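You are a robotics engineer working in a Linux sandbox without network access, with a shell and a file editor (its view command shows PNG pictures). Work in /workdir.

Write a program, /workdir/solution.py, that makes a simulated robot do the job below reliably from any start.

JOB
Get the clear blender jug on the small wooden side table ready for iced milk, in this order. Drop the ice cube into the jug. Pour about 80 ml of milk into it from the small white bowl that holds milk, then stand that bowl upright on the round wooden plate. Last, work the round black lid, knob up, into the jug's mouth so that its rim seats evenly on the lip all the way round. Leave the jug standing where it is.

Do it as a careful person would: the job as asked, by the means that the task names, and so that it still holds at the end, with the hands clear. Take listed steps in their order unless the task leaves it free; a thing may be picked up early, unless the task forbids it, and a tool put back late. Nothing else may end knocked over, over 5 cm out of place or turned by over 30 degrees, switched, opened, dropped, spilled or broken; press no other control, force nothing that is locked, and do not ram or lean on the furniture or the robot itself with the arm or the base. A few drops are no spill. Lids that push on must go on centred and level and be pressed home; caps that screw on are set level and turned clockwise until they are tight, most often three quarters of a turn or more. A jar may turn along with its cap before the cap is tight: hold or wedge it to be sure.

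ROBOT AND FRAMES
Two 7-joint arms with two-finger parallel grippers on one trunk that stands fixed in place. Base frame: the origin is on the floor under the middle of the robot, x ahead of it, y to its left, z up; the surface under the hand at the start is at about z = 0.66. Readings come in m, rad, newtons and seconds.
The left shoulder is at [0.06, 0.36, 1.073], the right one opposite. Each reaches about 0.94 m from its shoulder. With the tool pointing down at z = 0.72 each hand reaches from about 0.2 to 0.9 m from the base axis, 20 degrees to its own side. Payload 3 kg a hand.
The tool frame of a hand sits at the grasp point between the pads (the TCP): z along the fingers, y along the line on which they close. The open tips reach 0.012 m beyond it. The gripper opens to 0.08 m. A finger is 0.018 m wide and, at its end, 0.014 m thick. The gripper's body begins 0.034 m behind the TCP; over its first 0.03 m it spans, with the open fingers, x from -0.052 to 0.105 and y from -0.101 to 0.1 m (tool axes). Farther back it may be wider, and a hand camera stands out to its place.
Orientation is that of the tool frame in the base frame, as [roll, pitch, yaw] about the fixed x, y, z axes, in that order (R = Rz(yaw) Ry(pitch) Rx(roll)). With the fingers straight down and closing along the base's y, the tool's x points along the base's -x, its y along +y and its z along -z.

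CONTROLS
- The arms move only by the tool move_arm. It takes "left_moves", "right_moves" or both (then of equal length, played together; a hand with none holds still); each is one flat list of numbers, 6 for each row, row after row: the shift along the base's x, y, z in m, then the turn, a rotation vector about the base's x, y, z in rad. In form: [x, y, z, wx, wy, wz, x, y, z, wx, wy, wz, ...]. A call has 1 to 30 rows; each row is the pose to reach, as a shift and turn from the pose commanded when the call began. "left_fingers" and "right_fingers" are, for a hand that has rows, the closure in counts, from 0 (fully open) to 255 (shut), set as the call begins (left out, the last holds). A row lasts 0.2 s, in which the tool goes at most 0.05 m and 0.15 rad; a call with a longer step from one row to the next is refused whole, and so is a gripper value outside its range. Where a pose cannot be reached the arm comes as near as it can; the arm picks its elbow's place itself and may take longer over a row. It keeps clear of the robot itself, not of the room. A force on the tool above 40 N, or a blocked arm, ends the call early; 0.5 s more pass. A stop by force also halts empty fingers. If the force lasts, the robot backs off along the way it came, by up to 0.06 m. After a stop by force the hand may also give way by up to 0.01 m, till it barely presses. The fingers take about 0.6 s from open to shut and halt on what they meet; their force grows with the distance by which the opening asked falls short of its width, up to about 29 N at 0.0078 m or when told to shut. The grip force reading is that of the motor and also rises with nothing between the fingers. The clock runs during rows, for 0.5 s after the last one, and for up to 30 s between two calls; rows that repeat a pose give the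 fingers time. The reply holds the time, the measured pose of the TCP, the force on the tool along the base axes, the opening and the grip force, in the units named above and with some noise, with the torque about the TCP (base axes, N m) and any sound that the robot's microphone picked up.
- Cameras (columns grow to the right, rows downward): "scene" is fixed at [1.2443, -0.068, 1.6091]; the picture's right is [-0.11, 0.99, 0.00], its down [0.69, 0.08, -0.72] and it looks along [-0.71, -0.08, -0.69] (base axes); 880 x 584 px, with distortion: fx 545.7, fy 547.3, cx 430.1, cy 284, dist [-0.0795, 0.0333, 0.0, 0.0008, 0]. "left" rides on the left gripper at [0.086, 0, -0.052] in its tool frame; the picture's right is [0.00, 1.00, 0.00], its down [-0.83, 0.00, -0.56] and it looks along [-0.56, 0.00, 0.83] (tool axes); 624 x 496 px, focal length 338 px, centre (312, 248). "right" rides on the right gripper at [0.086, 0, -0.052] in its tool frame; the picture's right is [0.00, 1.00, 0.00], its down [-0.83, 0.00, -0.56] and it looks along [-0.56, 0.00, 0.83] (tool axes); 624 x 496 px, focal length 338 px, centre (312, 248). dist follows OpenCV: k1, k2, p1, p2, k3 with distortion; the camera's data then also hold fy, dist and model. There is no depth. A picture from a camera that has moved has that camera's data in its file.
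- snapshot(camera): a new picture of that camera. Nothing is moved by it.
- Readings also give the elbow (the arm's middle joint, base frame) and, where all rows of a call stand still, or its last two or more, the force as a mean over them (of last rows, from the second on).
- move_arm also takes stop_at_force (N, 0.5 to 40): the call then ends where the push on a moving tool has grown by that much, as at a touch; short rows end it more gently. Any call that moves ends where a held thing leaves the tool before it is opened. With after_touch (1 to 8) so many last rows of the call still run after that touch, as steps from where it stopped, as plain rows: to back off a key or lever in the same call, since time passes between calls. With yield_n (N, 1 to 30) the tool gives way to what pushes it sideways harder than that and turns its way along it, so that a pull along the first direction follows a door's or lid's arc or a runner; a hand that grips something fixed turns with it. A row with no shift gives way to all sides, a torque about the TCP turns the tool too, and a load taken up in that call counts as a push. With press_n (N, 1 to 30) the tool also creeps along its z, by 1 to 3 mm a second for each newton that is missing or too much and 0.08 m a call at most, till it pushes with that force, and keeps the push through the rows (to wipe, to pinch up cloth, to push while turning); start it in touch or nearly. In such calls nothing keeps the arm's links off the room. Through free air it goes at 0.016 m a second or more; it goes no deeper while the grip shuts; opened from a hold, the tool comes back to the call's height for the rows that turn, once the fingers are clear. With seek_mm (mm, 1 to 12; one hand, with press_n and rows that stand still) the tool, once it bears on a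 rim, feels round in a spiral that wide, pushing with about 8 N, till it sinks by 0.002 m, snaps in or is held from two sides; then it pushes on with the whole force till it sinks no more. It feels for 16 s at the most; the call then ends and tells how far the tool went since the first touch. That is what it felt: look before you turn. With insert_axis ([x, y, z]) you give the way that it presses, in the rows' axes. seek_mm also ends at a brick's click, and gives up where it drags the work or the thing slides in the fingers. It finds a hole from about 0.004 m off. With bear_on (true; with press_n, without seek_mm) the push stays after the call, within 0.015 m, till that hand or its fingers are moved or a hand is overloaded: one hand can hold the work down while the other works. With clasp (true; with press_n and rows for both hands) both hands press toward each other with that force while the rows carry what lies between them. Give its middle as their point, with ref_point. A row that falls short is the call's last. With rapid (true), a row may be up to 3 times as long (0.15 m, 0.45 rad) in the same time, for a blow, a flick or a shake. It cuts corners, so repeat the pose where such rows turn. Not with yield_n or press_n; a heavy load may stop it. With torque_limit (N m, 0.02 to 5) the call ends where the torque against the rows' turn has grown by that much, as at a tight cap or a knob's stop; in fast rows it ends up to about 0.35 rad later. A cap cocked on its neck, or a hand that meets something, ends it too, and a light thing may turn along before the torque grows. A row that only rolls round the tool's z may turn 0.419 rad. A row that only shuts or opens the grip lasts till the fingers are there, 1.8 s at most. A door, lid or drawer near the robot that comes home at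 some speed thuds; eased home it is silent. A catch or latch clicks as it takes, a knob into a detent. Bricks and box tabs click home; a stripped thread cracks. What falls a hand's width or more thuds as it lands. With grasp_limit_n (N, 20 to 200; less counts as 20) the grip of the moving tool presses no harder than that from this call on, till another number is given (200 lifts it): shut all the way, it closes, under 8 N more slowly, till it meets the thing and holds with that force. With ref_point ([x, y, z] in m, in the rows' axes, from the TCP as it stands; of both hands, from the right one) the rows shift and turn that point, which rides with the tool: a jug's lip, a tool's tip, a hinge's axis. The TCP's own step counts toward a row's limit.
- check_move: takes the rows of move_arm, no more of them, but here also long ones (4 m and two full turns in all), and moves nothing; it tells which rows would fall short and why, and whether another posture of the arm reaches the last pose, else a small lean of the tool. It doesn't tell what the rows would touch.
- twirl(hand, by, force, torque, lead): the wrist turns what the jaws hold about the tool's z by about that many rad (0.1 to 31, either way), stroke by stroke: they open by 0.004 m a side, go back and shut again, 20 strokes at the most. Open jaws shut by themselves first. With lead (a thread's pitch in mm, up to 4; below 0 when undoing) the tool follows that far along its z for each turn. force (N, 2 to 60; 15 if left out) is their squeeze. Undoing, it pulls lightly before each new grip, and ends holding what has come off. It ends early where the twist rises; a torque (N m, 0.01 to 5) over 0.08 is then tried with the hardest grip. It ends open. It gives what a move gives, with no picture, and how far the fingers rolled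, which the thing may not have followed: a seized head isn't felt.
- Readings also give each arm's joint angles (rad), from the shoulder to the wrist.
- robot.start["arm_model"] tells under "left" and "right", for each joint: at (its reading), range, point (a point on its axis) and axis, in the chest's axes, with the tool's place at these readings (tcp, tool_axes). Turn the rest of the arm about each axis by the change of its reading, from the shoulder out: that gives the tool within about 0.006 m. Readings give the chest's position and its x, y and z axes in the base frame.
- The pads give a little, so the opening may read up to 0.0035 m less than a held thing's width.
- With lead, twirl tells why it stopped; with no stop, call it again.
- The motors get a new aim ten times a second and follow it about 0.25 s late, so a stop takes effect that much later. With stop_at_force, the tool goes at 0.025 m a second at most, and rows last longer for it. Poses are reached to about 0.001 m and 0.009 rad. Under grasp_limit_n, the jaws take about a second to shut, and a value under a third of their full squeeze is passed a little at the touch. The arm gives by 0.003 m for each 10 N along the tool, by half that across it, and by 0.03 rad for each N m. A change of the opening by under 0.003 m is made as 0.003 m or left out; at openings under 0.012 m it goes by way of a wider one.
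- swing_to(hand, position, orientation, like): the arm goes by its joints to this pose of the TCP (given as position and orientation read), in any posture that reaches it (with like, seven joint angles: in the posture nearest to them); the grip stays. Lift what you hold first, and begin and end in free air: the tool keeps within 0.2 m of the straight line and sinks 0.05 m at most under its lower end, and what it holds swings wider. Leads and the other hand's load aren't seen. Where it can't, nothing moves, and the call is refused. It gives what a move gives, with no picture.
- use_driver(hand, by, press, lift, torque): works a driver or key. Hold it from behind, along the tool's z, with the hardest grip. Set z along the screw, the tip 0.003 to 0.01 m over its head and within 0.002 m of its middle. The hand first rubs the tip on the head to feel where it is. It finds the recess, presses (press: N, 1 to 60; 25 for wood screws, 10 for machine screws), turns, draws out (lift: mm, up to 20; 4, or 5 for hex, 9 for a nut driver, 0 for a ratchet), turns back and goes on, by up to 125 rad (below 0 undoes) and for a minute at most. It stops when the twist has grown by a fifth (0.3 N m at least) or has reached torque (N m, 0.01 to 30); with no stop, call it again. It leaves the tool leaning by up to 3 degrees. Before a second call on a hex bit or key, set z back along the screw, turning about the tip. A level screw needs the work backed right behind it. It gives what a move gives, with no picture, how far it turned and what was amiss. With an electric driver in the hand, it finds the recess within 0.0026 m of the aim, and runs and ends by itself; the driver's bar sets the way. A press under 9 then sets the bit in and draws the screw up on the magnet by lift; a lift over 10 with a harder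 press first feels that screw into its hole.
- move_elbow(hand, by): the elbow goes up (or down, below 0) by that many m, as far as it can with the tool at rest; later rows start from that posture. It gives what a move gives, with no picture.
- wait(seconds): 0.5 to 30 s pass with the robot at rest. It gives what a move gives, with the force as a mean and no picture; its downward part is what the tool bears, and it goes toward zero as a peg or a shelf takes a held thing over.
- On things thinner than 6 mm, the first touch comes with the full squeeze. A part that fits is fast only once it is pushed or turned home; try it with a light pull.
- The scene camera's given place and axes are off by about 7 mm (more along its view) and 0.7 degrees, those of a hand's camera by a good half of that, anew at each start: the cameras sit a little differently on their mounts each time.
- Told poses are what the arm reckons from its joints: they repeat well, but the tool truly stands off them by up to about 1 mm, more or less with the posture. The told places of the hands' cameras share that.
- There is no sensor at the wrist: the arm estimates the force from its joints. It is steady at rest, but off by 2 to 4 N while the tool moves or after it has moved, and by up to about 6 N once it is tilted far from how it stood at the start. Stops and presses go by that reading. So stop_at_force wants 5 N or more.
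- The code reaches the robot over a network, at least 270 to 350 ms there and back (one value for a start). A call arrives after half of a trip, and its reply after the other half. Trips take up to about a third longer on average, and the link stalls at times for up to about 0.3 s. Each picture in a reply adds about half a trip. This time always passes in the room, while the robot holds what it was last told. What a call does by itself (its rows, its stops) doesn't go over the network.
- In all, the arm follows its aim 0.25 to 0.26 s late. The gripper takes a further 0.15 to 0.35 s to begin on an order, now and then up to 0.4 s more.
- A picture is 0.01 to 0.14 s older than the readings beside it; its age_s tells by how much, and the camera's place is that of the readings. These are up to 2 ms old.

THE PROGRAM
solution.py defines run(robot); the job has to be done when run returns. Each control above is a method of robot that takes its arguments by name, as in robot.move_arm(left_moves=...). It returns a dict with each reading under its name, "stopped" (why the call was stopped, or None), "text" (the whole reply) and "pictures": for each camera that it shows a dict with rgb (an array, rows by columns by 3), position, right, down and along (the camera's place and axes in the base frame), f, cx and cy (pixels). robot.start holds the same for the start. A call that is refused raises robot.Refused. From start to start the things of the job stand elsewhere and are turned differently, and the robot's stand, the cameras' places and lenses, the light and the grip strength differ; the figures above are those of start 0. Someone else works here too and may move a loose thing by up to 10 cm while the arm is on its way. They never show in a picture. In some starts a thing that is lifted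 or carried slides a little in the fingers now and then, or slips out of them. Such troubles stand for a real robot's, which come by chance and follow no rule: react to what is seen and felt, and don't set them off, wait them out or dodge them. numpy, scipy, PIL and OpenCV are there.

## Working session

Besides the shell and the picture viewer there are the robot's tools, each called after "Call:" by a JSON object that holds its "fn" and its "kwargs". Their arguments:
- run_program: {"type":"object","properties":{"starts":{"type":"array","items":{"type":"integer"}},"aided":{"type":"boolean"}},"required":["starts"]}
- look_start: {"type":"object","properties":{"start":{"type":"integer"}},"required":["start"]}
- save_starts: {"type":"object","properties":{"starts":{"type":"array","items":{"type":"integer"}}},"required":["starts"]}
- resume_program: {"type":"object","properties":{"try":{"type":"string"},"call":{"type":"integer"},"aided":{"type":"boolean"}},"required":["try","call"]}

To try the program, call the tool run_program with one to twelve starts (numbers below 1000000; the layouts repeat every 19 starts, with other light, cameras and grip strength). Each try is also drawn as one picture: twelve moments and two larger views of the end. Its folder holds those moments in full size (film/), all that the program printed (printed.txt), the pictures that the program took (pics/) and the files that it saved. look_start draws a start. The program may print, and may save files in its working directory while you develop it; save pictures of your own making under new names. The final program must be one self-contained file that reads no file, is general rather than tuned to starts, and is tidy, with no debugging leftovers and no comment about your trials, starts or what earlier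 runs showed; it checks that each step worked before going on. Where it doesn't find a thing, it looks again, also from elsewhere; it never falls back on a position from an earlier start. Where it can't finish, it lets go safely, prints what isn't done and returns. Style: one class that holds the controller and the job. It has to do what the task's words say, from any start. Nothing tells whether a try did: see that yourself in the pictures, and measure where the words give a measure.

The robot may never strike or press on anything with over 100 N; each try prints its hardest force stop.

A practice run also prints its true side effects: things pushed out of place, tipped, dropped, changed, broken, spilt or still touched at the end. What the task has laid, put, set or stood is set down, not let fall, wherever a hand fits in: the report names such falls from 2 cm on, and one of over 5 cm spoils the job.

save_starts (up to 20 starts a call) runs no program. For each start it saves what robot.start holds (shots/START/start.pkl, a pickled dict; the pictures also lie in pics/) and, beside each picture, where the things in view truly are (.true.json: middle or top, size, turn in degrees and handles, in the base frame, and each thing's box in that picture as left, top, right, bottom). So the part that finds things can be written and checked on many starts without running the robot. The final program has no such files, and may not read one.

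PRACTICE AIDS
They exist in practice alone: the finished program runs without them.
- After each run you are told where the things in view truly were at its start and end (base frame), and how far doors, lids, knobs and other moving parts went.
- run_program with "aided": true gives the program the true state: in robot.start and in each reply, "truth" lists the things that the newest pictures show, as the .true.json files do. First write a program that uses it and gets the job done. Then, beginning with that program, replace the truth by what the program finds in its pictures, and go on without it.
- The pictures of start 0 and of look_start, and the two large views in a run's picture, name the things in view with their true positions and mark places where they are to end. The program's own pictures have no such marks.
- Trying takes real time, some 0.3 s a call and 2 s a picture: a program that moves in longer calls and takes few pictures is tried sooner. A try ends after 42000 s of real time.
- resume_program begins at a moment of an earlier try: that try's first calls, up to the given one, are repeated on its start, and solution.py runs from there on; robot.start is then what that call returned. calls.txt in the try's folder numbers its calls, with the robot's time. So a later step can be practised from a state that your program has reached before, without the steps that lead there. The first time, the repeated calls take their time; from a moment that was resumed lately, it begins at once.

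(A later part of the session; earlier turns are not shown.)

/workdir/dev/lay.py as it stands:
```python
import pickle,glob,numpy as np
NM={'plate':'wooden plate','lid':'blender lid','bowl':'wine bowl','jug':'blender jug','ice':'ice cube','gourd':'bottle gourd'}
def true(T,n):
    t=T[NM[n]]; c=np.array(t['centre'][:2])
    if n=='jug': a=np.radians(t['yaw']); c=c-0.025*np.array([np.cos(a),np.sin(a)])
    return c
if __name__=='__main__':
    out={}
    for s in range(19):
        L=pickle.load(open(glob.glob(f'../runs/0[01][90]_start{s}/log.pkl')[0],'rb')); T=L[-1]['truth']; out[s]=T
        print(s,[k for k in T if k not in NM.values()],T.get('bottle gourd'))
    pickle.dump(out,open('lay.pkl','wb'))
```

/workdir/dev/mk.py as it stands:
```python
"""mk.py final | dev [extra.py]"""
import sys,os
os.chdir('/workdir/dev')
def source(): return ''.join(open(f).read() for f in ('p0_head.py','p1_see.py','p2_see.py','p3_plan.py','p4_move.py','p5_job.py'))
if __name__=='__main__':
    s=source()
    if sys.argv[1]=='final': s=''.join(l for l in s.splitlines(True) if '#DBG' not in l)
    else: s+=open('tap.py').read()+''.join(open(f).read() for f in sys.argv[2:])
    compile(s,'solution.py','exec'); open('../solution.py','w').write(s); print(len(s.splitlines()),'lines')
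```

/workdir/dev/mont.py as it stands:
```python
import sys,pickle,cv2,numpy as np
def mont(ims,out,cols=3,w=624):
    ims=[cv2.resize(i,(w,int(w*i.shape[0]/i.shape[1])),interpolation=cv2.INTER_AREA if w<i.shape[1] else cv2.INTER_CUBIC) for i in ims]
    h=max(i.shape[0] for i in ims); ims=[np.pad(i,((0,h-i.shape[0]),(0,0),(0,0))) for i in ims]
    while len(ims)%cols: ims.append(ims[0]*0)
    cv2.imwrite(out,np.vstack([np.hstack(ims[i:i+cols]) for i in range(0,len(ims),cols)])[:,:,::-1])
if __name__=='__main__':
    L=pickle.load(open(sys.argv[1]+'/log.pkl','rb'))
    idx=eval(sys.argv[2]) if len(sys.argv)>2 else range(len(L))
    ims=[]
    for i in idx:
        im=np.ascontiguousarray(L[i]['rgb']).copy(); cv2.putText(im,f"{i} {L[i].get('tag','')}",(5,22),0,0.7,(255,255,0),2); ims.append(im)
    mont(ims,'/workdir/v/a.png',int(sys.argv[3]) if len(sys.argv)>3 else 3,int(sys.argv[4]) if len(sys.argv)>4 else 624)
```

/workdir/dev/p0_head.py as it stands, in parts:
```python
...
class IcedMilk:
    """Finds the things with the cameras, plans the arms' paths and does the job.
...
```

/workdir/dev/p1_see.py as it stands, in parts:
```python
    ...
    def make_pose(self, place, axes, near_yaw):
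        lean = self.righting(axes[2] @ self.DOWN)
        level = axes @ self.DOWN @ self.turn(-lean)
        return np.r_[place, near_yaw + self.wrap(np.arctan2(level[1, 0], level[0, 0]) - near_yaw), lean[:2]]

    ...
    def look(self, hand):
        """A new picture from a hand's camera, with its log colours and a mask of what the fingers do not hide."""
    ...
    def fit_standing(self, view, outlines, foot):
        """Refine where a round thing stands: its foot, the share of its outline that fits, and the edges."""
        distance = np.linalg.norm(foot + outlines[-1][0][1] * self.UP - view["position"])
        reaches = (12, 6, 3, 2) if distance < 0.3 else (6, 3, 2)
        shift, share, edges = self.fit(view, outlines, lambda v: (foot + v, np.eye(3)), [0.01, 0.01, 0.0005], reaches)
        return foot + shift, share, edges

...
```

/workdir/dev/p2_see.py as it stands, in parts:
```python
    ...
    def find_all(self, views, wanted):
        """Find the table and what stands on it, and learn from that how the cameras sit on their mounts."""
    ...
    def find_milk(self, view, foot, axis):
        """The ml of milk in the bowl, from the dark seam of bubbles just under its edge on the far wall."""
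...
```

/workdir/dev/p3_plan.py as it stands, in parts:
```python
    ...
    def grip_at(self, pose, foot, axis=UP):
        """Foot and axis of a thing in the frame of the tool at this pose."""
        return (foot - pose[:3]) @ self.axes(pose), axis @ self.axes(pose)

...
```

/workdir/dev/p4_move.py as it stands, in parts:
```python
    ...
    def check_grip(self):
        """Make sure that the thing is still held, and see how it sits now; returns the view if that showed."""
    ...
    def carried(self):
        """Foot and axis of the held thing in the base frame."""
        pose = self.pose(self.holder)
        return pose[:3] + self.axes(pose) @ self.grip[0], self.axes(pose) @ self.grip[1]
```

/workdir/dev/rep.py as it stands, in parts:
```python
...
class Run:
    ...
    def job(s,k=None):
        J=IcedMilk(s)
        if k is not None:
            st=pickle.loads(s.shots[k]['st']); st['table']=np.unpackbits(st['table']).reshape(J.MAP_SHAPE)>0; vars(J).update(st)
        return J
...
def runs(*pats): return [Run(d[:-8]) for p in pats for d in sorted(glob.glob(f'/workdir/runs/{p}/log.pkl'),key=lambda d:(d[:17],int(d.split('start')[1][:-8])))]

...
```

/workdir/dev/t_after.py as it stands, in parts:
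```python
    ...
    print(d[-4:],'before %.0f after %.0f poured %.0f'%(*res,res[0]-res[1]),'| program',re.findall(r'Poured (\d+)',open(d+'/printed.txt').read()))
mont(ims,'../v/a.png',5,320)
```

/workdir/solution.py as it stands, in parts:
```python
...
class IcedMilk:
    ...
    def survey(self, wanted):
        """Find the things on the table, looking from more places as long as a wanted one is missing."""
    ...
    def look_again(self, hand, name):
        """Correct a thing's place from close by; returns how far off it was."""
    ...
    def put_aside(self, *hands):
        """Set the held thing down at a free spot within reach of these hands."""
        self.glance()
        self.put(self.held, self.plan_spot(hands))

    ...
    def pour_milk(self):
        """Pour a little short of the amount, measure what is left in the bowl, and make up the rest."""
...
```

View /workdir/v/a.png

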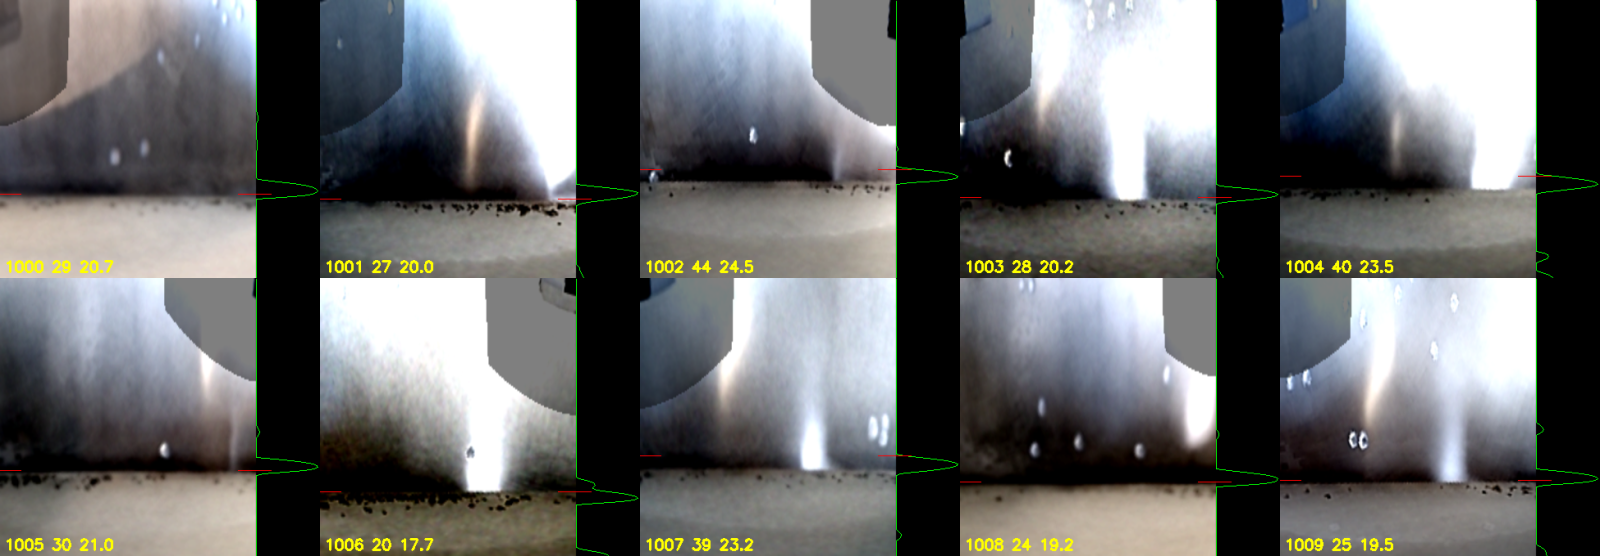

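```bash
cd /workdir/dev && cat > t_m4.py <<'E'
from rep import *
import json
R0=Run('027_start1'); D=[]
for d in sorted(glob.glob('/workdir/runs/026*')):
    J=R0.job(); V=[]; calls={int(l.split()[0]):l.split()[-1] for l in open(d+'/calls.txt') if l[0].isdigit()}
    for f in sorted(glob.glob(d+'/pics/*.png')):
        if '/000_' in f: continue
        j=json.load(open(f[:-4]+'.json')); cam=f[:-4].split('_')[-1]
        j={k:(np.array(v) if isinstance(v,list) else v) for k,v in j.items()}; j['rgb']=cv2.imread(f)[:,:,::-1].copy()
        A=np.array([j['right'],j['down'],j['along']]).T@np.array([[0,1,0],[-.827,0,-.562],[-.562,0,.827]]); U,_,W=np.linalg.svd(A); A=U@W
        V.append((int(f.split('/')[-1][:3]),cam,j,J.make_pose(j['position']-A@(.086,0,-.052),A,0)))
    def view(e,w):
        J.pose=lambda h:e[3]; J.width=lambda h:w; R0.snapshot=lambda camera:{'pictures':{camera:e[2]}}; return IcedMilk.look(J,e[1])
    J.find_all([view(e,.08) for e in V[:6]],()); b0=J.things['bowl']; b1=J.things['plate']+.018*J.UP
    near=lambda foot,h:[e for e in V if abs(e[3][2]-foot[2]-h)<.005 and np.linalg.norm(e[3][:2]-foot[:2])<.08]
    def standing(e,foot,tag):
        v=view(e,.025); f,s,_=J.fit_standing(v,J.OUTLINES['bowl'],foot); ml=J.find_milk(v,f,J.UP); D.append((d[-4:],tag,ml,J.dbg)); return f
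    f=standing(near(b0,.091)[0],b0,'table'); g=near(b0,.0415)[-1]
    J.held,J.holder,J.slide='bowl',g[1],np.zeros(5); J.grip=J.first_grip=J.grip_at(g[3],f); J.holding=lambda:True
    for e in [g]+[e for e in V if calls.get(e[0]-1)=='wait']:
        v=view(e,.0028); J.look=lambda c:v; J.check_grip()
        if e is not g: ml=J.find_milk(v,*J.carried()); D.append((d[-4:],'hand',ml,J.dbg))
    standing(near(b1,.091)[-1],b1,'plate')
pickle.dump(D,open('milk4.pkl','wb'))
E
python3 t_m4.py && cat > t_m5.py <<'E'
from rep import *
D=pickle.load(open('milk4.pkl','rb')); lv=np.arange(0.008,0.0505,0.00025); ims=[]
for s,tag,ml,(level,darker,rgb,shown) in D:
    g=np.log(rgb.astype('f')+10).mean(-1); seam=np.argmax(darker[:-12])
    step=ndimage.gaussian_filter(g,(1.2,6),order=(1,0)); st=(np.tanh(step/0.02)*shown).sum(1)/np.maximum(shown.sum(1),80)
    k=np.argmax(-st*np.exp(-((lv-lv[seam]+0.001)/0.003)**2))
    a=max(0,seam-24); im=rgb[a:a+48].astype('f'); sh=shown[a:a+48]; im=np.clip((im-np.median(im[sh>0],0))*3+128,0,255)*(0.5+0.5*sh[...,None])
    im=cv2.resize(im[::-1].astype('u1'),(200,144)); Y=lambda i:int(143-3*(i-a)-1)
    cv2.line(im,(0,Y((level-.008)/.00025)),(25,Y((level-.008)/.00025)),(255,0,0)); cv2.line(im,(175,Y(k)),(200,Y(k)),(0,255,0)); cv2.line(im,(90,Y(seam)),(105,Y(seam)),(0,128,255))
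    cv2.putText(im,'%s %s %.0f %.2f'%(s[2:],tag[0],ml or 0,-st[k]),(3,138),0,0.5,(255,255,0),1); ims.append(im)
mont(ims,'../v/a.png',8,200)
E
python3 t_m5.py
```

```text
Traceback (most recent call last):
  File "/workdir/dev/t_m4.py", line 23, in <module>
    standing(near(b1,.091)[-1],b1,'plate')
             ~~~~~~~~~~~~~^^^^
IndexError: list index out of range
python3.13: can't open file '/workdir/dev/t_m5.py': [Errno 2] No such file or directory
```

View /workdir/v/a.png

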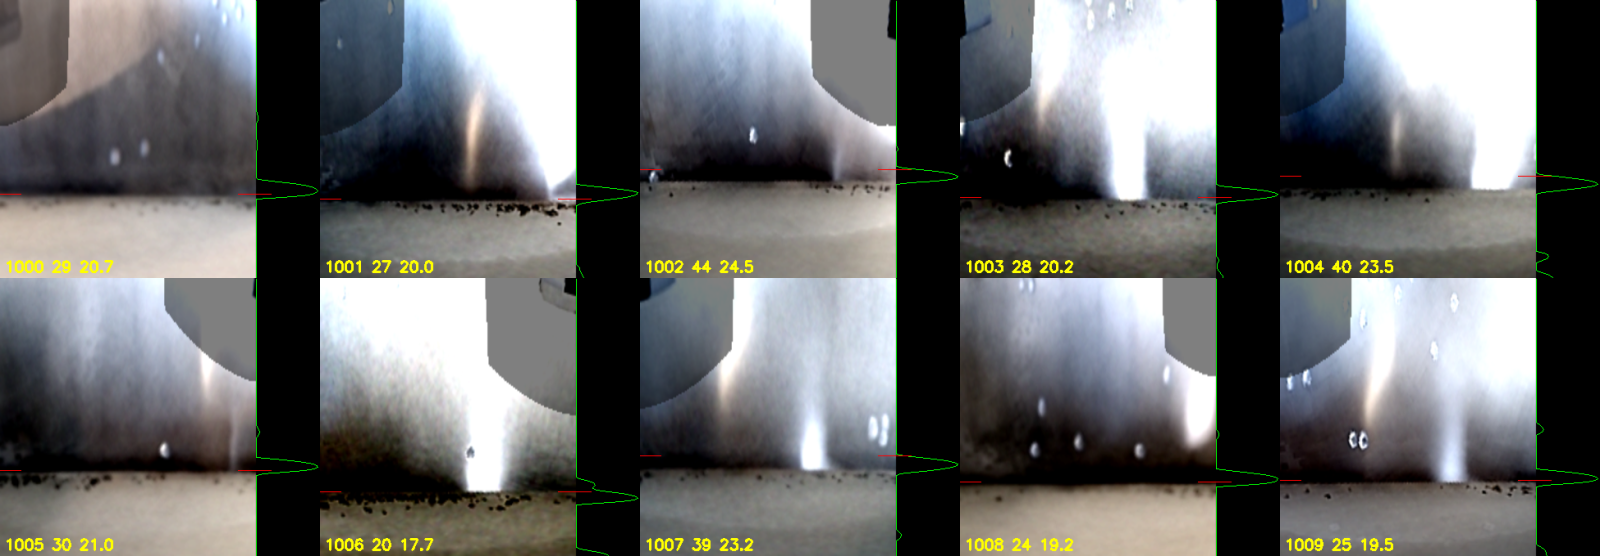

